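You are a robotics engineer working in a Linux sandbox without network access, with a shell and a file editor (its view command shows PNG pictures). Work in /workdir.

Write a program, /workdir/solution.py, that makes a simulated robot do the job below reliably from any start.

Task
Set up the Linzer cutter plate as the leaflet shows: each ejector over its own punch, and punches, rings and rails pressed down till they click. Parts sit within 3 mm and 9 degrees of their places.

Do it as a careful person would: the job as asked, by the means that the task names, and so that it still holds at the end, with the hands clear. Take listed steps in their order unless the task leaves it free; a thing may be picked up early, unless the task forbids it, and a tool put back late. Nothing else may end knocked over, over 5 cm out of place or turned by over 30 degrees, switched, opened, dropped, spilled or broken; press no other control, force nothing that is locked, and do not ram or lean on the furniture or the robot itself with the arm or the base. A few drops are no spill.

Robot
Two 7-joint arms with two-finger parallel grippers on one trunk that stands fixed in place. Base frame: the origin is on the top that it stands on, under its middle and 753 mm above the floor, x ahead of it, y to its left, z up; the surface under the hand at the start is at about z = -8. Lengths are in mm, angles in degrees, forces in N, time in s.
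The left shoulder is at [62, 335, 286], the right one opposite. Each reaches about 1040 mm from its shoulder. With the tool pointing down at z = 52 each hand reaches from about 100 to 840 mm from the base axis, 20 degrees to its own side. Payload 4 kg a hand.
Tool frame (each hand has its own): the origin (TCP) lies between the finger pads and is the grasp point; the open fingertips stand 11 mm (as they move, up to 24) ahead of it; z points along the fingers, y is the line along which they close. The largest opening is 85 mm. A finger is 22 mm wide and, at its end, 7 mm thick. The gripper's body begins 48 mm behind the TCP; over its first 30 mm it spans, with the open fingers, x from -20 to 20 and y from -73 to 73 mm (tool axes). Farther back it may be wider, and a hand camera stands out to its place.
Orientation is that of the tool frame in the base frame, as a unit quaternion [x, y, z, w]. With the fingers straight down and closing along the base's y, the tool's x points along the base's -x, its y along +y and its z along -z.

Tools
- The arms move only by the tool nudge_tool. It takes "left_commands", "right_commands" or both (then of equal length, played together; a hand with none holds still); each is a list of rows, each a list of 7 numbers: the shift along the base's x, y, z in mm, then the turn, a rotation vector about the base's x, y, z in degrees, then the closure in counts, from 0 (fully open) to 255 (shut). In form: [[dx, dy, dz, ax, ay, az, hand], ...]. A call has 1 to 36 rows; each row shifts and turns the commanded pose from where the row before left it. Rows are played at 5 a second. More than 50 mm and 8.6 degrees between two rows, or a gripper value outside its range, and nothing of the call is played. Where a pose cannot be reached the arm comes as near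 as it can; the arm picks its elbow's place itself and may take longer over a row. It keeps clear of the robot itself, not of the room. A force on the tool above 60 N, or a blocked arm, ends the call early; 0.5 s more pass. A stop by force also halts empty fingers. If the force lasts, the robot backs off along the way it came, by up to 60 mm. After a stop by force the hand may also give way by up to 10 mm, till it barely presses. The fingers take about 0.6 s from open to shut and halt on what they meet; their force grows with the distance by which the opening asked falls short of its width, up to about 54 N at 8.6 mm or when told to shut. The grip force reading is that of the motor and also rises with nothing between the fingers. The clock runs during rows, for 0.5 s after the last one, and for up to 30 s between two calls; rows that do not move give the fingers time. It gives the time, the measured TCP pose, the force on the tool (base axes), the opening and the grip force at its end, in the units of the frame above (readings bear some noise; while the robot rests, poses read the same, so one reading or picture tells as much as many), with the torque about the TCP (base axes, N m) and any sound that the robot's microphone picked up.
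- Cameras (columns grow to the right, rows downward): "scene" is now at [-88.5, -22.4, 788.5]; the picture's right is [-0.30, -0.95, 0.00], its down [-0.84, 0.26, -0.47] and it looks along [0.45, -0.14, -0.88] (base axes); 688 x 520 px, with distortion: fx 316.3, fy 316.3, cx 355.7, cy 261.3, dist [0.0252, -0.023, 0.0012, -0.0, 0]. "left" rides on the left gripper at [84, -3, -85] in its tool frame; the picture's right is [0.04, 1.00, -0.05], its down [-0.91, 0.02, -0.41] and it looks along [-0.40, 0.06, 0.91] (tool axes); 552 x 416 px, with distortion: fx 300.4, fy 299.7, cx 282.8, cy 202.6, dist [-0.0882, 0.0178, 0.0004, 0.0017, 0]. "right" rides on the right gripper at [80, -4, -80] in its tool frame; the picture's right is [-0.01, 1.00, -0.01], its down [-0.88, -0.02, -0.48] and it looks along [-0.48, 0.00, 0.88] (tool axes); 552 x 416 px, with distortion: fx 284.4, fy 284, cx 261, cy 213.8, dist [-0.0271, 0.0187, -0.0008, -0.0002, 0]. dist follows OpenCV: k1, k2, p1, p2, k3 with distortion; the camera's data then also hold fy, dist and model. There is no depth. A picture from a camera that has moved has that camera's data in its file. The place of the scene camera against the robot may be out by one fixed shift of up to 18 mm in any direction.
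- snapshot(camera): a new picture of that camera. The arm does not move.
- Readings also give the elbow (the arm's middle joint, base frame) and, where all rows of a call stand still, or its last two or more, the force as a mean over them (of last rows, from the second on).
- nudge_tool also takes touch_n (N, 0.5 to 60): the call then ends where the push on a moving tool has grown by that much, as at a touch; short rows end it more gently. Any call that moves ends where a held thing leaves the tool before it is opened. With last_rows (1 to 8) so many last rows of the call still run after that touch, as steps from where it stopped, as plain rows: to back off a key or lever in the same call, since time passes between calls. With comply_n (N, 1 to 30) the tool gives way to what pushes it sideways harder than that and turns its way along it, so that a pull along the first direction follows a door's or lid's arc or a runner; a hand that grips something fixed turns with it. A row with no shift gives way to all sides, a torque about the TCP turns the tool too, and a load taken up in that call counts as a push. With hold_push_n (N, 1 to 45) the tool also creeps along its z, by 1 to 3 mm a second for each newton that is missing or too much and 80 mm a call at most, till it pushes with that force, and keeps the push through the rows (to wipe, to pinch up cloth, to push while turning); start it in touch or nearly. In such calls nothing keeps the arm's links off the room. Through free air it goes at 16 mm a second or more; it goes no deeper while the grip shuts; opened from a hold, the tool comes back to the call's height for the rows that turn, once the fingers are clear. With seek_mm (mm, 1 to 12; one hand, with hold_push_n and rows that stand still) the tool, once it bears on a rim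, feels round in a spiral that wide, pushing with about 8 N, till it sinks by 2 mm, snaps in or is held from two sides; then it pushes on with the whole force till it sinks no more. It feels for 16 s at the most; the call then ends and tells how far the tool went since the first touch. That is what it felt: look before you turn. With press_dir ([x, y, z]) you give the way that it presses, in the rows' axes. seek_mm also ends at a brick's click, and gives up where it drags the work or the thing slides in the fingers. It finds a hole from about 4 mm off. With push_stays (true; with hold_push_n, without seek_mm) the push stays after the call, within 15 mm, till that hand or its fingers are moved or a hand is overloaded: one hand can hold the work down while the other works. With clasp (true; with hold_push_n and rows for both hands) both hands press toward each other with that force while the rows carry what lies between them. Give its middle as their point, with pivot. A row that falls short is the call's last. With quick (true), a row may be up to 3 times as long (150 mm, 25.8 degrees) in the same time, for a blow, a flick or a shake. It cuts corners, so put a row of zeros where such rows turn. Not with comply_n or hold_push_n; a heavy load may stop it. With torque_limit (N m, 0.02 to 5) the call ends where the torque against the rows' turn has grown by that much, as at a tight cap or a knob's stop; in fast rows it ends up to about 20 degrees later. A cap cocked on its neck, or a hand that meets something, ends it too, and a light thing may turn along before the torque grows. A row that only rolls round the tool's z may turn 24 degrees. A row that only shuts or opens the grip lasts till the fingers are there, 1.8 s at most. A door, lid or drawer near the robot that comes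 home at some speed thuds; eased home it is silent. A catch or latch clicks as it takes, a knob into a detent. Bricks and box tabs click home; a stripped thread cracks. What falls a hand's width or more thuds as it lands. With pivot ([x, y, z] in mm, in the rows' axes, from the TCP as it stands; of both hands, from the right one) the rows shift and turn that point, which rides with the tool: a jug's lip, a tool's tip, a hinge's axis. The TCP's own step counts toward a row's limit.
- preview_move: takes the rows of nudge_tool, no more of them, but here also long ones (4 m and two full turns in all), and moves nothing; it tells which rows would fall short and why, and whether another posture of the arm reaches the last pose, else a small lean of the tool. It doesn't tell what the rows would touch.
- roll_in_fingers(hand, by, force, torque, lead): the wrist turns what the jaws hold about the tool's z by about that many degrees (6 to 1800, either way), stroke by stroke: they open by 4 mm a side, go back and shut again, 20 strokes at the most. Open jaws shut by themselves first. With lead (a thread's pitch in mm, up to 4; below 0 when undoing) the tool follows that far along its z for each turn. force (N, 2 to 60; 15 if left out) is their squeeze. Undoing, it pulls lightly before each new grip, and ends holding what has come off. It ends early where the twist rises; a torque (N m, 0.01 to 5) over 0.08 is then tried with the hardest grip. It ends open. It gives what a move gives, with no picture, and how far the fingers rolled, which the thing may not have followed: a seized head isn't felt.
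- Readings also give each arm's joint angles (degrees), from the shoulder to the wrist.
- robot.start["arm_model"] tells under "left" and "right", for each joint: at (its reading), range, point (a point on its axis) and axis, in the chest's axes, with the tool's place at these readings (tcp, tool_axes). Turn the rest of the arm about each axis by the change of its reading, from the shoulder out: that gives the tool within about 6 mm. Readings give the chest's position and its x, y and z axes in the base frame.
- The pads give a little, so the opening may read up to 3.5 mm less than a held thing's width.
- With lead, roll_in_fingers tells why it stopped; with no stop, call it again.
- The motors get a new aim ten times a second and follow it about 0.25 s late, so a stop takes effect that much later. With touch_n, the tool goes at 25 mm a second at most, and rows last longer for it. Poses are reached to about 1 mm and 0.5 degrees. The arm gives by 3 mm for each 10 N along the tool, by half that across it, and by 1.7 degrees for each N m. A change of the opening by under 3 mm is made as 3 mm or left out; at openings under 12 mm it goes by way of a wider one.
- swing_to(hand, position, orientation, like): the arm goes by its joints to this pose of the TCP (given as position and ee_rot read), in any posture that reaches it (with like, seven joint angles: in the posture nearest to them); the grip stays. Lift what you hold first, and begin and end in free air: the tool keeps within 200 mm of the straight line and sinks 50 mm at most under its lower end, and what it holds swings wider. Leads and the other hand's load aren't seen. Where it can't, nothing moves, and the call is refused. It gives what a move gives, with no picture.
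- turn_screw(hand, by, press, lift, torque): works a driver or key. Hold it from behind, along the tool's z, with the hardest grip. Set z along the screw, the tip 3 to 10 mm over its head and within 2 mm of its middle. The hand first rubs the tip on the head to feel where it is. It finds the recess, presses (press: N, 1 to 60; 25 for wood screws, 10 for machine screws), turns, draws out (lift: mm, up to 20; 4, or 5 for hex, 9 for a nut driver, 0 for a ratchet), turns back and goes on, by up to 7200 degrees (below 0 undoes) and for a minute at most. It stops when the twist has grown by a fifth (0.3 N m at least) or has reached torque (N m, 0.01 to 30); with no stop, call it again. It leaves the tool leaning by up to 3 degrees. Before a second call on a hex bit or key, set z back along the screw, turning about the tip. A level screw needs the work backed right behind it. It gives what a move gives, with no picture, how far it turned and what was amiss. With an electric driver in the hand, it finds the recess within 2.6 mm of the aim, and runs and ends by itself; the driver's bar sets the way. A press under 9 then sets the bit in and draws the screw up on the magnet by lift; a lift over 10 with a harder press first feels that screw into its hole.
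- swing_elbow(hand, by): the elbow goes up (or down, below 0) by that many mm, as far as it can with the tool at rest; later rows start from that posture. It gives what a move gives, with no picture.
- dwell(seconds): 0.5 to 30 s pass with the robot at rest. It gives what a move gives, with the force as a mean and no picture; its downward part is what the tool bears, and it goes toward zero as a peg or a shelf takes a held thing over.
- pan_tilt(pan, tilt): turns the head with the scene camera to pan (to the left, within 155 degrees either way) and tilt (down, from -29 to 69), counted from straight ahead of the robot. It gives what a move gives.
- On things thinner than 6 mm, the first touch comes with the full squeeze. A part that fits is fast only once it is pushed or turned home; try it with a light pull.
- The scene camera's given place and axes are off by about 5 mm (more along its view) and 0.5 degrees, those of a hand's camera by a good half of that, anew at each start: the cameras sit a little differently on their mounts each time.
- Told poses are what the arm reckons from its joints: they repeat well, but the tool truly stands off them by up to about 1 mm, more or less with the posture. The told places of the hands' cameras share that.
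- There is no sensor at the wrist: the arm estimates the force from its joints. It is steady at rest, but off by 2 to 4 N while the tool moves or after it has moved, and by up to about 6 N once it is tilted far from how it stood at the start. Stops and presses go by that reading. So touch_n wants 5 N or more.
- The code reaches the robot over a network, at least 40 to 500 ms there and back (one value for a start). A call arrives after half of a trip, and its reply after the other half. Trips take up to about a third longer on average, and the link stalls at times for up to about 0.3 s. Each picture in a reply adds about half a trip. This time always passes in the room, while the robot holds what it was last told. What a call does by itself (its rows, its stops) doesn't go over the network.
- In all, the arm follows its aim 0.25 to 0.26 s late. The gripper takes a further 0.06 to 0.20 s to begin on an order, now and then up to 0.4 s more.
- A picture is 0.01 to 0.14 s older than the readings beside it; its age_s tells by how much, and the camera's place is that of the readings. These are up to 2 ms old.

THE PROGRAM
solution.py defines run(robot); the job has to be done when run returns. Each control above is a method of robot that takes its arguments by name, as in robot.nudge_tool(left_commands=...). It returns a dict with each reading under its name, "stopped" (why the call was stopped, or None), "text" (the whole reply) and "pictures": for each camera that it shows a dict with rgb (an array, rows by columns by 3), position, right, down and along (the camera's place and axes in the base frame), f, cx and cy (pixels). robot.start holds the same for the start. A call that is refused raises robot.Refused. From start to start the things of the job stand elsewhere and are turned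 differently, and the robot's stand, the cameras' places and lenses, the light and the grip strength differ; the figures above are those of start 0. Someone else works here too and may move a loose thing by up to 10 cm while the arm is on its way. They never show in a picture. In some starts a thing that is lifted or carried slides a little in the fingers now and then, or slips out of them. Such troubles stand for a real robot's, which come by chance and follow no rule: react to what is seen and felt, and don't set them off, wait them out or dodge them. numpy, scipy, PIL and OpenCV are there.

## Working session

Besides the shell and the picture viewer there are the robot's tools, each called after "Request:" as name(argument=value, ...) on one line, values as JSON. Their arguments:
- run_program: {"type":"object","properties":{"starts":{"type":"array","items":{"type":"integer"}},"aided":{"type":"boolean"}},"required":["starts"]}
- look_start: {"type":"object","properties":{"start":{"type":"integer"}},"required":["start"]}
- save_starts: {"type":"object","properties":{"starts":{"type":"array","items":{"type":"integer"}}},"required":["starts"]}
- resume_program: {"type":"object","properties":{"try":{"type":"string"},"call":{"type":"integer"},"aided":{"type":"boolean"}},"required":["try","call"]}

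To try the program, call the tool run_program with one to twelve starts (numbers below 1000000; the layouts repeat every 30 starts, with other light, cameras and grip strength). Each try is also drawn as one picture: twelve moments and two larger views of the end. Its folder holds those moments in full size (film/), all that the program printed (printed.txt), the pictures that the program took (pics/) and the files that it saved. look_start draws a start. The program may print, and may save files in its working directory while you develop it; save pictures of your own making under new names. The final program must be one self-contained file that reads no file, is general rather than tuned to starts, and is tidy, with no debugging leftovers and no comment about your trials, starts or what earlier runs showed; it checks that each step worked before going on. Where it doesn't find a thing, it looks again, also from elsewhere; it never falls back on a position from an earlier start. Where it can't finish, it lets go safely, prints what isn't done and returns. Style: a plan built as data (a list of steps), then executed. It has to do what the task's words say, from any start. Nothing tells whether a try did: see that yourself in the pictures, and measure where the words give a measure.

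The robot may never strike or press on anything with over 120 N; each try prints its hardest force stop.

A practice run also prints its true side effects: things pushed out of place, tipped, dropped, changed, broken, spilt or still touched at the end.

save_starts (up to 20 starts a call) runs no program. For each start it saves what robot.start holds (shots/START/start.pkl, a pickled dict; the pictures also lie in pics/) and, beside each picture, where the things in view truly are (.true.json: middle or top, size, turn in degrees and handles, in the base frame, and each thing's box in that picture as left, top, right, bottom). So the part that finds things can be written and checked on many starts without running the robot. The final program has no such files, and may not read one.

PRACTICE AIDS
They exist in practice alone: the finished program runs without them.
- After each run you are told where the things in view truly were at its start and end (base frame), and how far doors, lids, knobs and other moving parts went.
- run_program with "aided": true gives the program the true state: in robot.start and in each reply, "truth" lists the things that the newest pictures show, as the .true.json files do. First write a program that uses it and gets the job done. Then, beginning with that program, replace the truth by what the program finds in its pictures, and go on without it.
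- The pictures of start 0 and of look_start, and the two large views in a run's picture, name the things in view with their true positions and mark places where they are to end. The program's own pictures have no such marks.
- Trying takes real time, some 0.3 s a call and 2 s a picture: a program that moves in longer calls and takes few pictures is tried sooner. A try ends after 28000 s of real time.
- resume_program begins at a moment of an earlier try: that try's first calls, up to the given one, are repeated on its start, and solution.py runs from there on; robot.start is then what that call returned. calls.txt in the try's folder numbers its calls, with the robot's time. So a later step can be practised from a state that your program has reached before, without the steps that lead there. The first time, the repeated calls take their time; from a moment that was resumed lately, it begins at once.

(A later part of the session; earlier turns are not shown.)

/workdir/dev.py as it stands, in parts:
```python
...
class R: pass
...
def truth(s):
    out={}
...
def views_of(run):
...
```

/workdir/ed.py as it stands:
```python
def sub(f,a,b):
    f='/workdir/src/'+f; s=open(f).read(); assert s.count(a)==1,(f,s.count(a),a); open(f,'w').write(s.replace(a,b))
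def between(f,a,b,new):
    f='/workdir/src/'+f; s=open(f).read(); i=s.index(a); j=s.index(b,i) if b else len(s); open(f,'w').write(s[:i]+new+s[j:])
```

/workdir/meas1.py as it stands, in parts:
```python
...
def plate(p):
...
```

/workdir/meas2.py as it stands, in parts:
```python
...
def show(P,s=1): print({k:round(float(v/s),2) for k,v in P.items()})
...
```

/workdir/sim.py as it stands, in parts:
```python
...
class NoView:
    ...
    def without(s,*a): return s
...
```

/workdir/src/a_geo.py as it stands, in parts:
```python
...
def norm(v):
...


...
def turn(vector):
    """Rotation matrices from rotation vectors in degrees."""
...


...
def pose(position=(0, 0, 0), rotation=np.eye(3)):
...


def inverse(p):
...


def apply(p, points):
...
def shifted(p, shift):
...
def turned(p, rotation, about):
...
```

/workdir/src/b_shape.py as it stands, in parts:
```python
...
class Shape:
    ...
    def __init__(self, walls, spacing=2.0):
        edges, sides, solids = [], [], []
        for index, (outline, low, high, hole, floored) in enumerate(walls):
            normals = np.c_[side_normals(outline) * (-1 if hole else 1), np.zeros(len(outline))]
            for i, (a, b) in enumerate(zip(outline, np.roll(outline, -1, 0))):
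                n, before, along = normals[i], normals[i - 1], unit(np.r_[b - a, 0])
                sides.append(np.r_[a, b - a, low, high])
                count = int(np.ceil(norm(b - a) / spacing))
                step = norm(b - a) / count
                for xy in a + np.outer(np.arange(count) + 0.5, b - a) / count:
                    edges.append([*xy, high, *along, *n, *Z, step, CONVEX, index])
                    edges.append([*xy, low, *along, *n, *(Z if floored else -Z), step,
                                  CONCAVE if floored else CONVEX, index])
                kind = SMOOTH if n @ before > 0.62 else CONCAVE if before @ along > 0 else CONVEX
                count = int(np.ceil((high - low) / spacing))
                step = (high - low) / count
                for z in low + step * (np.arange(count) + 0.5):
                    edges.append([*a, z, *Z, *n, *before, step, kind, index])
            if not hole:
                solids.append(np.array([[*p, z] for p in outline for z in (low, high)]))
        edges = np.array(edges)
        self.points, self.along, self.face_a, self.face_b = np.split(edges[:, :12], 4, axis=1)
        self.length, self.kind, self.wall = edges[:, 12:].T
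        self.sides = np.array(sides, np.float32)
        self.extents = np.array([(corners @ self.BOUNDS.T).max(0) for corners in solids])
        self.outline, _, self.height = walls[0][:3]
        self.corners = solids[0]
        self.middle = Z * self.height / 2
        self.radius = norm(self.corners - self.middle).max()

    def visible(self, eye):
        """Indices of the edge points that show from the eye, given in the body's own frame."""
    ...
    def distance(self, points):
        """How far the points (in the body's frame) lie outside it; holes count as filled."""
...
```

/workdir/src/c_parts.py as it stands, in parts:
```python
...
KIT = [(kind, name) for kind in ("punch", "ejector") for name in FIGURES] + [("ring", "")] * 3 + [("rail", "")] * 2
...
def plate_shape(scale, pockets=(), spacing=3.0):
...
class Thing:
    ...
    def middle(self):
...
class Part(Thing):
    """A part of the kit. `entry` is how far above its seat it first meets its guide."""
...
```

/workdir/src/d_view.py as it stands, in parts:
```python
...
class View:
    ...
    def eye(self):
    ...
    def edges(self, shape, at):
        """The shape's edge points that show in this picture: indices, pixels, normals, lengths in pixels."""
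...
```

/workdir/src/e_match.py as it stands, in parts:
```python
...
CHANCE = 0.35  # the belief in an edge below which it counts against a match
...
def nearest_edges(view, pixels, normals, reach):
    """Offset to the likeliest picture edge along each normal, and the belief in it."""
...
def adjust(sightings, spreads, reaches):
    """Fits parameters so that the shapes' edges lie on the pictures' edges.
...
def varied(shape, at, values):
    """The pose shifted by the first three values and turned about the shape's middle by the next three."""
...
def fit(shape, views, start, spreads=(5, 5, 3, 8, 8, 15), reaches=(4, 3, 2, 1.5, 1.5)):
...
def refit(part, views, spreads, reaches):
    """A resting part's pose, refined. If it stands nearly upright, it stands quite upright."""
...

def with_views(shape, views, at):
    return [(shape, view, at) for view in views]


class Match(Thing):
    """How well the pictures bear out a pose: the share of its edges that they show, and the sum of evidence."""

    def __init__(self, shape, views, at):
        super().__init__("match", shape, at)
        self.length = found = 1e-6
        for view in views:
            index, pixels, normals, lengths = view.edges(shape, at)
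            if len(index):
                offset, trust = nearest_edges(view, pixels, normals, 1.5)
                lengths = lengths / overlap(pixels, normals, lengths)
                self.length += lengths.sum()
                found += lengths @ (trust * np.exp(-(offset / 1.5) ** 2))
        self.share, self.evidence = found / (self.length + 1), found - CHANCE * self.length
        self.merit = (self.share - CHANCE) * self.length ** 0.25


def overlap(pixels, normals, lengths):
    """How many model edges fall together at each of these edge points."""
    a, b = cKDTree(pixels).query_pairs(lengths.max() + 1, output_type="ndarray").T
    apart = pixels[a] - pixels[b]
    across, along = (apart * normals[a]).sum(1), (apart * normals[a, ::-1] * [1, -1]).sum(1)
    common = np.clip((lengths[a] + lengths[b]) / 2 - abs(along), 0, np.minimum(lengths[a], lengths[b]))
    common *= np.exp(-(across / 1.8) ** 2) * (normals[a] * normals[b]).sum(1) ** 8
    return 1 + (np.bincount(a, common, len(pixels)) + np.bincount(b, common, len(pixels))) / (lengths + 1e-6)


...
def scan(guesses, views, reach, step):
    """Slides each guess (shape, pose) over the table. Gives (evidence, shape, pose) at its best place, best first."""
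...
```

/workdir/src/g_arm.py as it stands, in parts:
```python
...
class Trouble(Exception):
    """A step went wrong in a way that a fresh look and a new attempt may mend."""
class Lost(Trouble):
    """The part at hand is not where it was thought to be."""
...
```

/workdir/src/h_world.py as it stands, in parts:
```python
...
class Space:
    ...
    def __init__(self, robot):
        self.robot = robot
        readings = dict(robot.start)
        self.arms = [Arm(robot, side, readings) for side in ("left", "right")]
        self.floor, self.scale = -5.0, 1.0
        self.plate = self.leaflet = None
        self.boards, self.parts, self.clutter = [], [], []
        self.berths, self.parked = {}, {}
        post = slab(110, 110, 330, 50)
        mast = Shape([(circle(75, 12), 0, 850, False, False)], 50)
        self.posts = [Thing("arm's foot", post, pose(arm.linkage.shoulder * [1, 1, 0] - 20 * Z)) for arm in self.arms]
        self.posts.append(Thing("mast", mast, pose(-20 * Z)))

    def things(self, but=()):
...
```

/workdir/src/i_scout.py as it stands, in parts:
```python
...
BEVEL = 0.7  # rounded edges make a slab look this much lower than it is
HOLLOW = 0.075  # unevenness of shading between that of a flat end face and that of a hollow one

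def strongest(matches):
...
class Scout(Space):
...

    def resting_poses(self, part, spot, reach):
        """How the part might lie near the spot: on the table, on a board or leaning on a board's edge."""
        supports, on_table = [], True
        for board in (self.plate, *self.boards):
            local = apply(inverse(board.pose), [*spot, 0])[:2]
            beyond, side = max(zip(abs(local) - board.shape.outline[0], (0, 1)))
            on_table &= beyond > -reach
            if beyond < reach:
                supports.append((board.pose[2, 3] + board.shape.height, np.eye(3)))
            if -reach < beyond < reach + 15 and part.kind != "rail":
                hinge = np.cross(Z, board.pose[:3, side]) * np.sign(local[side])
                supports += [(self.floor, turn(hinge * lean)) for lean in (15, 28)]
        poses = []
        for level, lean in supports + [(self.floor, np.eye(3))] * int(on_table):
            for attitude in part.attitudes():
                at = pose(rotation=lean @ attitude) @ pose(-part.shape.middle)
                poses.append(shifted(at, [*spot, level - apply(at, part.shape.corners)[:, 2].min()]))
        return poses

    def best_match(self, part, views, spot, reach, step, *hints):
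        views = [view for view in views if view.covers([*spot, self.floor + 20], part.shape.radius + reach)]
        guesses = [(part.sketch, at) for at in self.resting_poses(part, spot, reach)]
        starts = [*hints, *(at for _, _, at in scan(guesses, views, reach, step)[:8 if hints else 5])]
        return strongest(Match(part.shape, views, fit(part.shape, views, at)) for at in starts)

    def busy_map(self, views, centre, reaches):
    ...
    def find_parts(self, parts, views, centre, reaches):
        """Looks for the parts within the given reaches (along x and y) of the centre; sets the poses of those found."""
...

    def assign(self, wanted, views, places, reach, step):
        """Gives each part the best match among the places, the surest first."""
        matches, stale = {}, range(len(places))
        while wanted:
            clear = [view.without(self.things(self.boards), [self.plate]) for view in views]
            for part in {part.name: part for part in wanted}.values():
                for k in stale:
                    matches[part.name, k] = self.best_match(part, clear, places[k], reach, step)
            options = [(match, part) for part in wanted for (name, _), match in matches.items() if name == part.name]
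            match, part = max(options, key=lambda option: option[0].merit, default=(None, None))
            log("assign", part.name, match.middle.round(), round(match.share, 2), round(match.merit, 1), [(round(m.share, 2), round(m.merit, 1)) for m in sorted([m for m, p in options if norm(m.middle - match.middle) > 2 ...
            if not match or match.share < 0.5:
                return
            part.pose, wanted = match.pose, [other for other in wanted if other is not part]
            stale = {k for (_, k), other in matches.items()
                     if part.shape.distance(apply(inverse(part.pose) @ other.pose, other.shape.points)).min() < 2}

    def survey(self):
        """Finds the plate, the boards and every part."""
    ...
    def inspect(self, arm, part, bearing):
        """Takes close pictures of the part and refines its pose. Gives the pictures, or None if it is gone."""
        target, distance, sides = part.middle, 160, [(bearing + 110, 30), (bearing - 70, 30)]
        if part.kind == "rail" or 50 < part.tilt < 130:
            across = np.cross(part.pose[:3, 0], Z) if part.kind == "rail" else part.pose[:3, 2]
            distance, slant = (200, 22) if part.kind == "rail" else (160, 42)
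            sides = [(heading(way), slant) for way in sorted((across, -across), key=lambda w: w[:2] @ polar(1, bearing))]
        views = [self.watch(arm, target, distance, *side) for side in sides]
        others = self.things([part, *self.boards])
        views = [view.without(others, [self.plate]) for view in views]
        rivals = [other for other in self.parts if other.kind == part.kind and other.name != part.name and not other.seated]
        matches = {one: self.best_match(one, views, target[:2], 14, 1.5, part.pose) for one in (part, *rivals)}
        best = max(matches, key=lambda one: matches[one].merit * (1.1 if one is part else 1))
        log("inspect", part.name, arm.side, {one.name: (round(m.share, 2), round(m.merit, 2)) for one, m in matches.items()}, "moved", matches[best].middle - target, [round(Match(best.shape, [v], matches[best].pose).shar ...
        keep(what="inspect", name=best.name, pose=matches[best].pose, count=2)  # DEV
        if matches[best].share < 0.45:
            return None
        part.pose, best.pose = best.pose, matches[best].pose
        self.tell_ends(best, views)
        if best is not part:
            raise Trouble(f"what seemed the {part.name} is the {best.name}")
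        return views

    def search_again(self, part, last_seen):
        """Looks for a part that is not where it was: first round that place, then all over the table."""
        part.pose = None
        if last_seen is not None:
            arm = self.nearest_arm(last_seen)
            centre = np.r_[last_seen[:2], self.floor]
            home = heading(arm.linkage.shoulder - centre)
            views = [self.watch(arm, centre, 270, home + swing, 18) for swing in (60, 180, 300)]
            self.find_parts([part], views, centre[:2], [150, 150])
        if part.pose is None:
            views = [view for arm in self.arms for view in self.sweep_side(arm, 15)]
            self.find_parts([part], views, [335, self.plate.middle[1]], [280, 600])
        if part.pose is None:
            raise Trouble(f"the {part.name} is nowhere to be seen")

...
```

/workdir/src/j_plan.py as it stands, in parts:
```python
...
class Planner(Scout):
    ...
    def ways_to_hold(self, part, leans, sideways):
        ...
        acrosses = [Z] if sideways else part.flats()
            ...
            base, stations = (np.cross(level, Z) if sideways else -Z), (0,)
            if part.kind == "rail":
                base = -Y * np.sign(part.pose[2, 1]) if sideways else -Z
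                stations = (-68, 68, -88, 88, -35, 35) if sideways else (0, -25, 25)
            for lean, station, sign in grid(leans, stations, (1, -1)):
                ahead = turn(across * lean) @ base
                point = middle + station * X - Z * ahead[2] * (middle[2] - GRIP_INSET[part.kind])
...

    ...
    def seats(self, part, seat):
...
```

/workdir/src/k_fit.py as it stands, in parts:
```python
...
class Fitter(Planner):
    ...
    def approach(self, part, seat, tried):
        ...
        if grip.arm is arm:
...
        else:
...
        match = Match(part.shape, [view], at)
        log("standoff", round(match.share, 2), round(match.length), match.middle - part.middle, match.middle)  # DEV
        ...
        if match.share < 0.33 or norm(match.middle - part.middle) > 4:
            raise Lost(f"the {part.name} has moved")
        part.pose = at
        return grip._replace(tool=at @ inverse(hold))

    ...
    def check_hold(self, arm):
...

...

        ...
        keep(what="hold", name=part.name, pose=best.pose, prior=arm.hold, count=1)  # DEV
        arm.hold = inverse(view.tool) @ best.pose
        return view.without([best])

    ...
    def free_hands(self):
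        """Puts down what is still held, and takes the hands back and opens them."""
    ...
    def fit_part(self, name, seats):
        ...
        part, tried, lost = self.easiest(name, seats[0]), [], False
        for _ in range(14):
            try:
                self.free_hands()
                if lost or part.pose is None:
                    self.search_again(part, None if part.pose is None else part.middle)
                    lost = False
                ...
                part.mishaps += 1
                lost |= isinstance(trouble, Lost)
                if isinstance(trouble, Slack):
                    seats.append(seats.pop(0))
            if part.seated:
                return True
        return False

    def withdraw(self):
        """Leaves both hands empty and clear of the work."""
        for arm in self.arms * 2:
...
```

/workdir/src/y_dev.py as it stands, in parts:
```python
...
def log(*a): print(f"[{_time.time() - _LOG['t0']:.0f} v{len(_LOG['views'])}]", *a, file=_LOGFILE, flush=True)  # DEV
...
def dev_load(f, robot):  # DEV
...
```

```bash
cd /workdir && cat > e1.py <<'E'
from ed import *
# hold
sub('k_fit.py','''        arm.hold = inverse(view.tool) @ best.pose
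        return''','''        before, arm.hold = arm.hold, inverse(view.tool) @ best.pose
        if part.kind == "punch":
            # One picture hardly tells how far off so small a part is. It may sink in the fingers, but not rise.
            moved, sight = apply(arm.hold @ inverse(before), pad) - pad, pad - apply(inverse(view.tool), view.eye)
            arm.hold = shifted(arm.hold, -sight * min(moved[2] / sight[2], (moved[0] - 1.0) / sight[0]))
            log("  so", apply(arm.hold @ inverse(before), pad) - pad)  # DEV
        return''')
# ends
sub('b_shape.py','''        self.radius = norm(self.corners - self.middle).max()
''','''        self.radius = norm(self.corners - self.middle).max()
        self.crosswise = abs(self.along @ (X if self.radius > 2 * self.height else Z)) < 0.9
''')
between('e_match.py','class Match(Thing):','def overlap(','''class Match(Thing):
    """How well the pictures bear out a pose.

    `share` is the part of its edges that they show and `evidence` their sum. `merit` compares matches
    at different places; it is low where just some long lines fit and the shape's ends do not show.
    """

    def __init__(self, shape, views, at):
        super().__init__("match", shape, at)
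        totals = np.zeros((2, 2))
        for view in views:
            index, pixels, normals, lengths = view.edges(shape, at)
            if len(index):
                offset, trust = nearest_edges(view, pixels, normals, 1.5)
                lengths = lengths / overlap(pixels, normals, lengths)
                scores = np.array([lengths, lengths * (trust * np.exp(-(offset / 1.5) ** 2) - CHANCE)])
                totals += [scores.sum(1), scores @ shape.crosswise[index]]
        (self.length, self.evidence), (end_length, end_evidence) = totals
        self.share = (self.evidence + CHANCE * self.length) / (self.length + 1)
        self.merit = min((self.share - CHANCE) * self.length ** 0.25, end_evidence / np.sqrt(end_length + 20) / 3)


''')
sub('e_match.py','def with_views(','''def reconciled(views, match):
    """The pictures, their cameras shifted sideways by the little that makes them agree on the match."""
    def sightings(values):
        return [(match.shape, view, shifted(varied(match.shape, match.pose, values), view.told[:3, 0] * slip))
                for view, slip in zip(views, values[6:])]

    views = [copy(view) for view in views]
    for view, slip in zip(views, adjust(sightings, [5, 5, 3, 8, 8, 15] + [0.7] * len(views), (6, 4, 3, 2, 1.5))[6:]):
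        view.told = view.told @ pose(-slip * X)
    return views


def with_views(''')
sub('i_scout.py','''        return strongest(Match(part.shape, views, fit(part.shape, views, at)) for at in starts)
''','''        if part.kind == "rail":
            starts += [at @ turned(np.eye(4), turn(X * roll), part.shape.middle)
                       for at in starts[:3] for roll in (-60, -40, -20, 20, 40, 60)]
        return strongest(Match(part.shape, views, fit(part.shape, views, at)) for at in starts)
''')
between('i_scout.py','    def assign(','            part.pose, wanted =','''    def assign(self, wanted, views, places, reach, step):
        """Gives each part the best match among the places, the surest first."""
        def merit(option):
            return option[0].merit / 2 ** sum(norm(option[0].middle - place) < 35 for place in self.doubted)

        matches, stale = {}, range(len(places))
        while wanted:
            clear = [view.without(self.things(self.boards), [self.plate]) for view in views]
            for part in {part.name: part for part in wanted}.values():
                for k in stale:
                    matches[part.name, k] = self.best_match(part, clear, places[k], reach, step)
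            options = [(match, part) for part in wanted for (name, _), match in matches.items() if name == part.name]
            for match, part in sorted(options, key=merit)[-1:]: log("assign", part.name, match.middle.round(), round(match.share, 2), round(match.merit, 1), [(round(m.share, 2), round(m.merit, 1)) for m in sorted([m for m, p in options if norm(m.middle - match.middle) > 20], key=lambda m: -m.merit)[:len(wanted) == 1]])  # DEV
            options = [option for option in options if merit(option) > LEAST_MERIT[option[1].kind]]
            if not options:
                return
            match, part = max(options, key=merit)
''')
sub('i_scout.py','''HOLLOW = 0.075''','''LEAST_MERIT = {"punch": 0.5, "ejector": 0.9, "ring": 0.8, "rail": 0.6}  # of a match that is taken for the part
HOLLOW = 0.075''')
sub('i_scout.py','''        matches = {one: self.best_match(one, views, target[:2], 14, 1.5, part.pose) for one in (part, *rivals)}
''','''        views = reconciled(views, self.best_match(part, views, target[:2], 14, 1.5, part.pose))
        matches = {one: self.best_match(one, views, target[:2], 14, 1.5, part.pose) for one in (part, *rivals)}
''')
sub('i_scout.py','        if matches[best].share < 0.45:\n            return None','        if matches[best].merit < LEAST_MERIT[part.kind]:\n            self.doubted.append(target)\n            return None')
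sub('h_world.py','self.boards, self.parts, self.clutter = [], [], []','self.boards, self.parts, self.clutter, self.doubted = [], [], [], []')
sub('i_scout.py','''            self.find_parts([part], views, centre[:2], [150, 150])
''','''            self.check_boards(views)
            self.find_parts([part], views, centre[:2], [150, 150])
''')
sub('i_scout.py','''            raise Trouble(f"the {part.name} is nowhere to be seen")''','''            self.doubted.clear()
            raise Trouble(f"the {part.name} is nowhere to be seen")''')
sub('i_scout.py','    def resting_poses(','''    def check_boards(self, views):
        """Follows a board that has been moved, with the parts that lie on it."""
        views = [view.without(self.things(self.boards)) for view in views]
        for board in self.boards:
            was = Match(board.shape, views, shifted(board.pose, -BEVEL * Z))
            if was.length > 600 and was.share < 0.45:
                guesses = [(board.shape, was.pose @ pose(rotation=turn(Z * a))) for a in range(-44, 45, 2)]
                best = strongest(Match(board.shape, views, fit(board.shape, views, at, (8, 8, 0.5, 0.01, 0.01, 3)))
                                 for _, _, at in scan(guesses, views, 112, 4)[:5])
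                log("board", round(was.share, 2), round(best.share, 2), round(best.merit, 1), best.middle - was.middle)  # DEV
                if best.share > 0.55 and best.merit > 1:
                    for part in self.parts:
                        if part.pose is not None and board.shape.distance(apply(inverse(board.pose), [part.middle]) * [1, 1, 0]) <= 0:
                            part.pose = best.pose @ inverse(was.pose) @ part.pose
                    board.pose = shifted(best.pose, BEVEL * Z)

    def resting_poses(''')
sub('k_fit.py','''            at = refit(part, [*views, view], (2, 2, 2, 3, 3, 4), (3, 2, 1.5))
        else:
            at = refit(part, [view], (2, 2, 0.5, 0.5, 0.5, 1), (6, 4, 2, 1.5))
''','''            part.pose = refit(part, [*views, view], (2, 2, 2, 3, 3, 4), (3, 2, 1.5))
        at = refit(part, [view], (2, 2, 0.2, 0.3, 0.3, 0.5), (6, 4, 2, 1.5))
''')
sub('k_fit.py','> 4:\n            raise Lost(f"the {part.name} has moved")','> 5:\n            raise Lost(f"the {part.name} has moved")')
sub('k_fit.py','''        for _ in range(14):
            try:
                self.free_hands()
                if lost or part.pose is None:
''','''        for _ in range(16):
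            try:
                self.free_hands()
                if lost or part.pose is None:
''')
sub('k_fit.py','''                lost |= isinstance(trouble, Lost)
                if isinstance(trouble, Slack):
                    seats.append(seats.pop(0))
''','''                if isinstance(trouble, Slack):
                    seats.append(seats.pop(0))
                elif isinstance(trouble, Lost):
                    lost = True
                elif part.mishaps % 3 == 0 and part.pose is not None:
                    self.doubted.append(part.middle)
                    lost = True
''')
E
python3 e1.py && python3 build.py && cat > b4.py <<'E'
exec(open('dev.py').read())
out=[]; log=lambda *a:out.append(a)
run=sys.argv[1]; k=int(run.split('start')[1])%30
V,L=views_of(run); w=dev_load(sorted(glob.glob(f'runs/{run}/state*'))[0],R()); views=[V[i] for i in range(14)]; w.doubted=[]
T=[(t['name'],np.array(t['centre'])) for kk in (k,k+30) if kk<40 for t in truth(kk)]; old=[(p.name,p.middle) for p in w.parts if p.pose is not None]
w.plate.shape=plate_shape(w.scale,w.pockets); w.parts=[Part(kind,name,w.scale) for kind,name in KIT]; t=time.time()
w.find_parts(w.parts, views, [335, w.plate.middle[1]], [240, 540])
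def d(S,p): return min([norm(c-p.middle) for n,c in S if n.endswith(p.name)]+[999])
print(run[-3:],round(time.time()-t),' '.join(f"{a[1].split()[-1][:2]}{a[4]}"+(f"/{a[5][0][1]}" if a[5] else '') for a in out),[(p.name,None if p.pose is None else (p.middle.round(),round(d(T,p)),round(d(old,p)))) for p in w.parts if p.pose is None or d(old,p)>4],flush=True)
E
(ls -d runs/01[689]* runs/020* | sed 's/runs.//' | xargs -P2 -n1 python3 b4.py) 2>&1 | cut -c1-260
```

```text
1995 lines
Still running in the background as job /tmp/bash_jobs.1000/b8f8c9ce4004 (pid 6647).
```

```bash
cat /tmp/bash_jobs.1000/b8f8c9ce4004/stdout; cat /tmp/bash_jobs.1000/b8f8c9ce4004/stderr; ls /tmp/bash_jobs.1000/b8f8c9ce4004; cd /workdir; ls; wc -l src/*
```

```text
1995 lines
pid
stderr
stdout
waiter
all.sh
b1.py
b2.py
b3.py
b4.py
base.py
build.py
cfg.json
dev.py
e1.py
ed.py
hs.py
kin0.py
lg.sh
lst.py
lst.txt
lst2.py
m22.pkl
meas0.py
meas1.py
meas2.py
meas3.py
meas4.py
meas5.py
meas6.py
mont.py
pics
runs
shots
sim.py
sm.py
solution.py
src
start0
t1.py
t2.py
t3.py
t4.py
t5.py
t6.py
t7.py
t8.py
t9.py
t_exp.py
t_survey.py
v
x1.py
x2.py
    91 src/a_geo.py
    92 src/b_shape.py
   167 src/c_parts.py
   112 src/d_view.py
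   159 src/e_match.py
   291 src/g_arm.py
   151 src/h_world.py
   330 src/i_scout.py
   199 src/j_plan.py
   325 src/k_fit.py
    36 src/m_run.py
    42 src/y_dev.py
  1995 total
```

```bash
cd /workdir; ps aux | grep -v grep | grep python; cat b4.py; cat src/a_geo.py src/b_shape.py src/c_parts.py src/d_view.py
```

```text
agent     6657  0.0  0.0   3528  2404 ?        S    09:43   0:00 xargs -P2 -n1 python3 b4.py
exec(open('dev.py').read())
out=[]; log=lambda *a:out.append(a)
run=sys.argv[1]; k=int(run.split('start')[1])%30
V,L=views_of(run); w=dev_load(sorted(glob.glob(f'runs/{run}/state*'))[0],R()); views=[V[i] for i in range(14)]; w.doubted=[]
T=[(t['name'],np.array(t['centre'])) for kk in (k,k+30) if kk<40 for t in truth(kk)]; old=[(p.name,p.middle) for p in w.parts if p.pose is not None]
w.plate.shape=plate_shape(w.scale,w.pockets); w.parts=[Part(kind,name,w.scale) for kind,name in KIT]; t=time.time()
w.find_parts(w.parts, views, [335, w.plate.middle[1]], [240, 540])
def d(S,p): return min([norm(c-p.middle) for n,c in S if n.endswith(p.name)]+[999])
print(run[-3:],round(time.time()-t),' '.join(f"{a[1].split()[-1][:2]}{a[4]}"+(f"/{a[5][0][1]}" if a[5] else '') for a in out),[(p.name,None if p.pose is None else (p.middle.round(),round(d(T,p)),round(d(old,p)))) for p in w.parts if p.pose is None or d(old,p)>4],flush=True)
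"""Sets up the Linzer cutter plate: punches, ejectors, fluted rings and roller rails.

Every part is a prism. Its pose is found by matching its edges to the hand cameras' pictures,
first where it lies, then between the fingers, and at last on the plate.
Lengths are in mm. A pose is a 4 x 4 matrix; a part's origin is the middle of its underside.
"""
import re
from collections import namedtuple
from copy import copy
from functools import lru_cache
from itertools import permutations

import cv2
import numpy as np
from scipy import ndimage
from scipy.spatial import ConvexHull, cKDTree
from scipy.spatial.transform import Rotation

# --------------------------------------------------------------------------- geometry

X, Y, Z = np.eye(3)
DOWN = np.diag([-1.0, 1.0, -1.0])


def norm(v):
    return np.linalg.norm(v, axis=-1)


def unit(v):
    v = np.asarray(v, float)
    return v / np.maximum(norm(v), 1e-9)[..., None]


def turn(vector):
    """Rotation matrices from rotation vectors in degrees."""
    vector = np.asarray(vector, float)
    flat = Rotation.from_rotvec(np.radians(vector).reshape(-1, 3)).as_matrix()
    return flat.reshape(vector.shape[:-1] + (3, 3))


def turn_vector(matrix):
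    return Rotation.from_matrix(matrix).as_rotvec(degrees=True)


def angle_between(a, b):
    return np.degrees(np.arccos(np.clip(np.sum(unit(a) * unit(b), axis=-1), -1, 1)))


def turn_onto(a, b):
    """The least rotation that takes direction a to direction b."""
    axis = np.cross(a, b)
    if norm(axis) < 1e-9:
        axis = np.cross(a, [0.6, 0.8, 0.1])
    return turn(unit(axis) * angle_between(a, b))


def pose(position=(0, 0, 0), rotation=np.eye(3)):
    matrix = np.eye(4)
    matrix[:3, :3], matrix[:3, 3] = rotation, position
    return matrix


def inverse(p):
    return pose(-p[:3, :3].T @ p[:3, 3], p[:3, :3].T)


def apply(p, points):
    return np.asarray(points) @ p[:3, :3].T + p[:3, 3]


def shifted(p, shift):
    return pose(p[:3, 3] + shift, p[:3, :3])


def turned(p, rotation, about):
    return pose(about + rotation @ (p[:3, 3] - about), rotation @ p[:3, :3])


def heading(v):
    return np.degrees(np.arctan2(v[1], v[0]))


def polar(radius, degrees):
    a = np.radians(degrees)
    return np.stack([radius * np.cos(a), radius * np.sin(a)], axis=-1)


def grid(*axes):
    return np.stack(np.meshgrid(*axes, indexing="ij"), axis=-1).reshape(-1, len(axes)).astype(float)


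# --------------------------------------------------------------------------- shapes

CONVEX, CONCAVE, SMOOTH = range(3)


def circle(radius, corners=32):
    return polar(radius, np.arange(corners) * 360 / corners)


def rectangle(length, width):
    return np.array([[1, 1], [-1, 1], [-1, -1], [1, -1]]) * [length / 2, width / 2]


def side_normals(outline):
    along = unit(np.roll(outline, -1, 0) - outline)
    return np.c_[along[:, 1], -along[:, 0]]


def widened(outline, by):
    """The outline moved outward; sharp points are cut off."""
    after = side_normals(outline)
    corners = []
    for point, a, b in zip(outline, np.roll(after, 1, 0), after):
        if by > 0 and a @ b < -0.1 and a[0] * b[1] > a[1] * b[0]:
            mid = unit(a + b)
            corners += [point + by * (n + mid) / (1 + n @ mid) for n in (a, b)]
        else:
            corners.append(point + by * (a + b) / (1 + a @ b))
    return np.array(corners)


class Shape:
    """A body made of upright walls. A wall is (outline, low, high, is_hole, stands_on_floor)."""

    BOUNDS = np.vstack([np.c_[circle(1, 24), np.zeros(24)], Z, -Z])

    def __init__(self, walls, spacing=2.0):
        edges, sides, solids = [], [], []
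        for index, (outline, low, high, hole, floored) in enumerate(walls):
            normals = np.c_[side_normals(outline) * (-1 if hole else 1), np.zeros(len(outline))]
            for i, (a, b) in enumerate(zip(outline, np.roll(outline, -1, 0))):
                n, before, along = normals[i], normals[i - 1], unit(np.r_[b - a, 0])
                sides.append(np.r_[a, b - a, low, high])
                count = int(np.ceil(norm(b - a) / spacing))
                step = norm(b - a) / count
                for xy in a + np.outer(np.arange(count) + 0.5, b - a) / count:
                    edges.append([*xy, high, *along, *n, *Z, step, CONVEX, index])
                    edges.append([*xy, low, *along, *n, *(Z if floored else -Z), step,
                                  CONCAVE if floored else CONVEX, index])
                kind = SMOOTH if n @ before > 0.62 else CONCAVE if before @ along > 0 else CONVEX
                count = int(np.ceil((high - low) / spacing))
                step = (high - low) / count
                for z in low + step * (np.arange(count) + 0.5):
                    edges.append([*a, z, *Z, *n, *before, step, kind, index])
            if not hole:
                solids.append(np.array([[*p, z] for p in outline for z in (low, high)]))
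        edges = np.array(edges)
        self.points, self.along, self.face_a, self.face_b = np.split(edges[:, :12], 4, axis=1)
        self.length, self.kind, self.wall = edges[:, 12:].T
        self.sides = np.array(sides, np.float32)
        self.extents = np.array([(corners @ self.BOUNDS.T).max(0) for corners in solids])
        self.outline, _, self.height = walls[0][:3]
        self.corners = solids[0]
        self.middle = Z * self.height / 2
        self.radius = norm(self.corners - self.middle).max()
        self.crosswise = abs(self.along @ (X if self.radius > 2 * self.height else Z)) < 0.9

    def visible(self, eye):
        """Indices of the edge points that show from the eye, given in the body's own frame."""
        rays = eye - self.points
        a, b = (rays * self.face_a).sum(1) > 0, (rays * self.face_b).sum(1) > 0
        facing = np.where(self.kind == CONVEX, a | b, np.where(self.kind == CONCAVE, a & b, a ^ b))
        index = np.flatnonzero(facing & (self.length > 0))
        px, py, pz = self.points[index].astype(np.float32).T[..., None]
        rx, ry, rz = unit(rays[index]).astype(np.float32).T[..., None]
        ax, ay, ex, ey, low, high = self.sides.T
        cross = rx * ey - ry * ex + np.float32(1e-9)
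        reach = ((ax - px) * ey - (ay - py) * ex) / cross
        share = ((ax - px) * ry - (ay - py) * rx) / cross
        z = pz + reach * rz
        hidden = (reach > 0.2) & (share >= 0) & (share <= 1) & (z > low) & (z < high)
        return index[~hidden.any(1)]

    def distance(self, points):
        """How far the points (in the body's frame) lie outside it; holes count as filled."""
        reach = points @ self.BOUNDS.T
        distance = (reach - self.extents.max(0)).max(1)
        near = distance < 15
        distance[near] = (reach[near][:, None] - self.extents).max(2).min(1)
        return distance


# --------------------------------------------------------------------------- the kit and the gripper

# Proportions of the kit for a plate 240 mm long; its true scale is measured.
DECK, BOSS, PITCH, PIN_X, PIN_Y, TALL, RECESS = 14.0, 5.0, 74.3, 85.4, 58.3, 29.0, 4.2
HALF_HEART = np.array([[11.25, 0.7], [12.5, 4.5], [11.4, 8.5], [8.35, 11.05], [4.1, 10.95]])
FIGURES = {  # core outline, the punch's margin around it, turns that map it onto itself
    "star": (polar(np.tile([12.45, 6.4], 5), 90 + 36 * np.arange(10)), 1.0, 5),
    "heart": (np.vstack([[0, -12.05], HALF_HEART, [0, 7.25], HALF_HEART[::-1] * [-1, 1]]), 0.0, 1),
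    "diamond": (np.array([[9.7, 0], [0, 13.55], [-9.7, 0], [0, -13.55]]), 0.65, 2),
}
KIT = [(kind, name) for kind in ("punch", "ejector") for name in FIGURES] + [("ring", "")] * 3 + [("rail", "")] * 2


def figure(name, play=0.0):
    core, margin, _ = FIGURES[name]
    return widened(core, margin + play)


def flutes(radius, corners):
    a = np.arange(corners) * 360 / corners
    return polar(radius + 0.52 * np.cos(np.radians(12 * a)) - 0.09 * np.cos(np.radians(24 * a)), a)


def scaled(walls, scale, spacing):
    return Shape([(o * scale, low * scale, high * scale, *rest) for o, low, high, *rest in walls], spacing)


def plate_shape(scale, pockets=(), spacing=3.0):
    walls = [(rectangle(239.1, 139.2), 0, DECK, False, False)]
    for x in (-PITCH, 0, PITCH):
        walls.append((circle(21.9) + [x, 0], DECK, DECK + BOSS - 0.3, False, True))
    for x, name in zip((-PITCH, 0, PITCH), pockets):
        walls.append((figure(name, 1.1 if name == "diamond" else 0.75) + [x, 0], DECK, DECK + BOSS - 0.3, True, True))
    for centre in rectangle(2 * PIN_X, 2 * PIN_Y):
        walls.append((circle(3, 10) + centre, DECK, DECK + 11.5, False, True))
    return scaled(walls, scale, spacing)


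def part_shape(kind, name, scale, spacing):
    if kind == "punch":
        return scaled([(figure(name), 0, TALL, False, False)], scale, spacing)
    if kind == "ejector":
        return scaled([(circle(21.35), 0.4, 14.8, False, False),
                       (figure(name, 1.3 if name == "diamond" else 0.95), 0.4, 14.8, True, False)], scale, spacing)
    if kind == "rail":
        holes = [(circle(4.0, 8) + [x, 0], 0.3, TALL - 0.3, True, False) for x in (-PIN_X, PIN_X)]
        return scaled([(rectangle(220.6, 18), 0.3, TALL - 0.3, False, False)] + holes, scale, 2 * spacing)
    corners = 72 if spacing < 3 else 36
    ring = scaled([(flutes(23.55, corners), 0, TALL, False, False),
                   (flutes(23.5, corners), 0, TALL, True, False)], scale, 1.3 * spacing)
    below_bevel = (ring.wall == 0) & (ring.points[:, 2] < ring.height - 1)
    ring.points[below_bevel, :2] *= 1.045
    ring.outline, ring.corners = ring.outline * 1.045, ring.corners * [1.045, 1.045, 1]
    ring.extents[:, :-2] *= 1.045
    return ring


def slab(length, width, height, spacing=8.0):
    return Shape([(rectangle(length, width), 0, height, False, False)], spacing)


def fingertip(gap):
    """How far the fingertips stand ahead of the TCP at this opening."""
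    return np.sqrt(57.5 ** 2 - (gap / 2 - 5.6) ** 2) - 33.0


def closure_for(gap):
    return float(np.interp(gap, [0, 11.2, 21.6, 31.7, 41.6, 52.1, 85], [252, 220, 190, 160, 130, 100, 0]))


def finger_boxes(gap):
    """The fingers and their links as boxes (low corner, high corner) in the tool frame."""
    tip, half = fingertip(gap), gap / 2
    boxes = np.array([[[-11, half, tip - 15], [11, half + 7.5, tip]],
                      [[-11, half, tip - 38], [11, half + 15, tip - 15]],
                      [[-14, half, tip - 44], [14, half + 24, tip - 38]],
                      [[-20, half, tip - 62], [20, half + 32, tip - 44]],
                      [[-20, 0, -95], [20, 58 + 0.4 * half, tip - 59]]])
    return np.concatenate([boxes, np.sort(boxes * [1, -1, 1], axis=1)])


def box_skin(box, spacing):
    points = grid(*[np.linspace(a, b, int((b - a) / spacing) + 2) for a, b in np.transpose(box)])
    return points[(np.isclose(points, box[0]) | np.isclose(points, box[1])).any(1)]


BODY_BOXES = [[[-38, -38, -145], [38, 38, -70]],    # palm
              [[38, -28, -122], [112, 28, -72]],    # hand camera
              [[-46, -50, -205], [80, 50, -145]]]   # wrist


def pad_model(gap):
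    """The two finger pads as a shape, and its pose in the tool frame."""
    arc = polar(5.3, np.linspace(0, 90, 5)) + [5.7, -5.3]
    outline = np.vstack([[11, -35], arc, arc[::-1] * [-1, 1], [-11, -35]])
    pads = Shape([(outline, gap / 2, gap / 2 + 6.4, False, False),
                  (outline, -gap / 2 - 6.4, -gap / 2, False, False)], 1.0)
    x, y, z = pads.points.T
    rubber = (x > 10.99) & (abs(z) < gap / 2 + 0.01)
    z[rubber] += 1.15 * np.sign(z[rubber])
    pads.length[y < -33] = 0
    return pads, pose(Z * fingertip(gap), turn(90 * X))


@lru_cache(maxsize=None)
def gripper_skin(gap):
    """Points on the gripper's surface in the tool frame, for an opening in whole mm."""
    spacings = [5, 8, 14, 18, 30] * 2 + [35] * 3
    points = np.vstack([box_skin(box, s) for box, s in zip([*finger_boxes(gap), *np.array(BODY_BOXES)], spacings)])
    pads, tips = pad_model(gap)
    rounded, limit = apply(tips, pads.points[pads.along[:, 2] == 0]), fingertip(gap) - 3
    return np.vstack([points[points[:, 2] < limit], rounded[rounded[:, 2] > limit]])


class Thing:
    """A body on the table; its pose is None while its place is unknown."""

    def __init__(self, name, shape, at=None):
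        self.name, self.shape, self.pose = name, shape, at

    @property
    def middle(self):
        return apply(self.pose, self.shape.middle)


class Part(Thing):
    """A part of the kit. `entry` is how far above its seat it first meets its guide."""

    def __init__(self, kind, figure_name, scale):
        super().__init__(f"{figure_name} {kind}".strip(), part_shape(kind, figure_name, scale, 2.0))
        self.kind, self.figure, self.seated = kind, figure_name, False
        self.moves = self.mishaps = 0
        self.sketch = part_shape(kind, figure_name, scale, 4.5)
        self.entry = scale * {"punch": BOSS, "ejector": TALL - BOSS, "ring": BOSS + 15, "rail": 14}[kind]
        self.fold = FIGURES[figure_name][2] if figure_name else {"ring": 12, "rail": 2}[kind]
        self.flip = turned(np.eye(4), turn(180 * Y), self.shape.corners.mean(0) * Z)
        self.symmetries = [pose(rotation=turn(Z * 360 * k / self.fold)) for k in range(self.fold)]

    @property
    def tilt(self):
        return angle_between(self.pose[:3, 2], Z)

    def flats(self):
        """The directions across it in which flat pads hold it steady."""
        hull = self.shape.outline[ConvexHull(self.shape.outline).vertices]
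        lengths = norm(np.roll(hull, -1, 0) - hull)
        angles = heading(side_normals(hull)[lengths > 0.4 * lengths.max()].T)
        return [np.r_[way, 0] for way in polar(1, np.unique((angles % 180).round(1) % 180))]

    def squeeze(self, across):
        """Its width in this direction, and the middle between the places where the pads would touch."""
        reach = self.shape.corners @ across
        ends = [self.shape.corners[abs(reach - end) < 0.2] for end in (reach.min(), reach.max())]
        along = np.cross(across, Z)
        spans = np.sort([[(end @ along).min(), (end @ along).max()] for end in ends], axis=None)
        middle = self.shape.middle + along * spans[1:3].mean()
        return np.ptp(reach), middle + across * ((reach.min() + reach.max()) / 2 - middle @ across)

    def attitudes(self):
        """The ways it may lie on a level top."""
        if self.kind == "rail":
            return [turn(Z * a) @ turn(X * roll) for a, roll in grid(range(0, 180, 2), [0, 90])]
        spins = turn(np.outer(np.arange(0, 360 / self.fold, 15), Z))
        lying = [turn(Z * a) @ turn(X * 90) @ spin for a in range(0, 180, 15) for spin in spins]
        return [*spins, *(lying if self.kind == "punch" or self.kind == "ring" and self.mishaps else [])]


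# --------------------------------------------------------------------------- pictures

def lookup(image, pixels):
    pixels = np.asarray(pixels, np.float32)
    table = pixels.reshape(len(pixels), -1, 2)
    values = [cv2.remap(image, table[i:i + 30000], None, cv2.INTER_LINEAR) for i in range(0, len(table), 30000)]
    return np.concatenate(values).reshape(pixels.shape[:-1] + image.shape[2:])


class View:
    """One picture with its camera. `mount` is the shared correction of that camera's told pose."""

    def __init__(self, picture, mount, tool=None, gap=85.0):
        self.rgb = np.asarray(picture["rgb"])
        axes = np.array([picture["right"], picture["down"], picture["along"]]).T
        self.told = pose(picture["position"], Rotation.from_matrix(axes).as_matrix())
        self.mount, self.tool, self.gap = mount, tool, gap
        self.focal = np.array([picture["f"], picture.get("fy", picture["f"])])
        self.centre = np.array([picture["cx"], picture["cy"]])
        self.distortion = picture.get("dist", np.zeros(5))
        self.size = np.array(self.rgb.shape[1::-1])
        logs = np.log(self.rgb.astype(np.float32) + 25)
        self.colour = logs @ np.float32([[0.3, 0.6, 0.1], [0.9, -0.9, 0], [0.4, 0.4, -0.8]]).T
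        sharp = cv2.GaussianBlur(self.colour, (0, 0), 0.6) - cv2.GaussianBlur(self.colour, (0, 0), 4)
        self.slope = [cv2.Scharr(sharp, -1, 1, 0) / 32, cv2.Scharr(sharp, -1, 0, 1) / 32]
        self.grain = max(0.003, float(np.median(norm(np.dstack(self.slope)))))
        self.free = self.unmasked().free
        if tool is not None:
            for box in finger_boxes(gap):
                self.blank(apply(tool, grid(*box.T)), 3)

    @property
    def pose(self):
        return self.told @ self.mount

    @property
    def eye(self):
        return self.pose[:3, 3]

    def project(self, points):
        camera = self.pose
        local = (points - camera[:3, 3]) @ camera[:3, :3]
        depth = np.maximum(local[..., 2], 1.0)
        x, y = local[..., 0] / depth, local[..., 1] / depth
        k1, k2, p1, p2, k3 = self.distortion
        r = np.minimum(x * x + y * y, 2.2)
        gain = 1 + r * (k1 + r * (k2 + r * k3)) + 2 * np.clip(p1 * y + p2 * x, -0.02, 0.02)
        return np.stack([x * gain + p2 * r, y * gain + p1 * r], axis=-1) * self.focal + self.centre

    def blank(self, points, margin):
        """Rules out the part of the picture that these points' hull covers."""
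        ahead = points[(points - self.eye) @ self.pose[:3, 2] > 10]
        if len(ahead):
            hull = cv2.convexHull(self.project(ahead).round().astype(np.int32))
            cv2.fillConvexPoly(self.free, hull, 0)
            cv2.polylines(self.free, [hull], True, 0, 2 * margin + 1)

    def unmasked(self):
        view = copy(self)
        view.free = np.pad(np.ones(self.size[::-1] - 6, np.uint8), 3)
        return view

    def without(self, things, flats=()):
        """This picture with the things ruled out, and of the flat ones just their edges."""
        view = copy(self)
        view.free = self.free.copy()
        for thing in things:
            if thing not in flats:
                view.blank(apply(thing.pose, thing.shape.points), 2)
        for flat in flats:
            _, pixels, normals, lengths = self.edges(flat.shape, flat.pose)
            half = normals[:, ::-1] * [0.5, -0.5] * lengths[:, None]
            cv2.polylines(view.free, list(np.stack([pixels - half, pixels + half], 1).round().astype(np.int32)), False, 0, 6)
        return view

    def busyness(self, points):
        """How much the picture round each point shows edges of all directions, unlike wood grain."""
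        gx, gy = self.slope
        weight = self.free / ((gx * gx + gy * gy).sum(2) + (6 * self.grain) ** 2)
        a, b, c = (cv2.GaussianBlur((p * q).sum(2) * weight, (0, 0), 2700 / self.eye[2])
                   for p, q in ((gx, gx), (gx, gy), (gy, gy)))
        return lookup((a + c) / 2 - np.hypot((a - c) / 2, b), self.project(points))

    def shows(self, pixels):
        column, row = np.moveaxis(np.clip(pixels.round(), 0, self.size - 1).astype(int), -1, 0)
        return self.free[row, column] > 0

    def covers(self, point, radius):
        """Whether anything within the radius of the point may show, and from near enough to tell."""
        distance = norm(point - self.eye)
        outside = abs(self.project(np.array(point)) - self.size / 2) - self.size / 2
        return distance < 400 + radius / 2 and outside.max() < radius * self.focal[0] / distance

    def edges(self, shape, at):
        """The shape's edge points that show in this picture: indices, pixels, normals, lengths in pixels."""
        index = shape.visible(apply(inverse(at), self.eye))
        pixels = self.project(apply(at, shape.points[index]))
        shown = self.shows(pixels)
        index, pixels = index[shown], pixels[shown]
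        along = (self.project(apply(at, shape.points[index] + 0.1 * shape.along[index])) - pixels) * 10
        normals = unit(along[:, ::-1] * [1, -1])
        return index, pixels, normals, norm(along) * shape.length[index]

    def contrast(self, pixels, normals, offsets):
        """How strongly the picture changes across each edge point, at offsets along its normal."""
        where = pixels[:, None] + normals[:, None] * offsets[:, None]
        gx, gy = (lookup(slope, where) for slope in self.slope)
        nx, ny = normals.astype(np.float32).T[..., None, None]
        across, along = ((gx * nx + gy * ny) ** 2).sum(-1), ((gy * nx - gx * ny) ** 2).sum(-1)
        return np.sqrt(np.maximum(across - 2 * along, 0)) / self.grain
```

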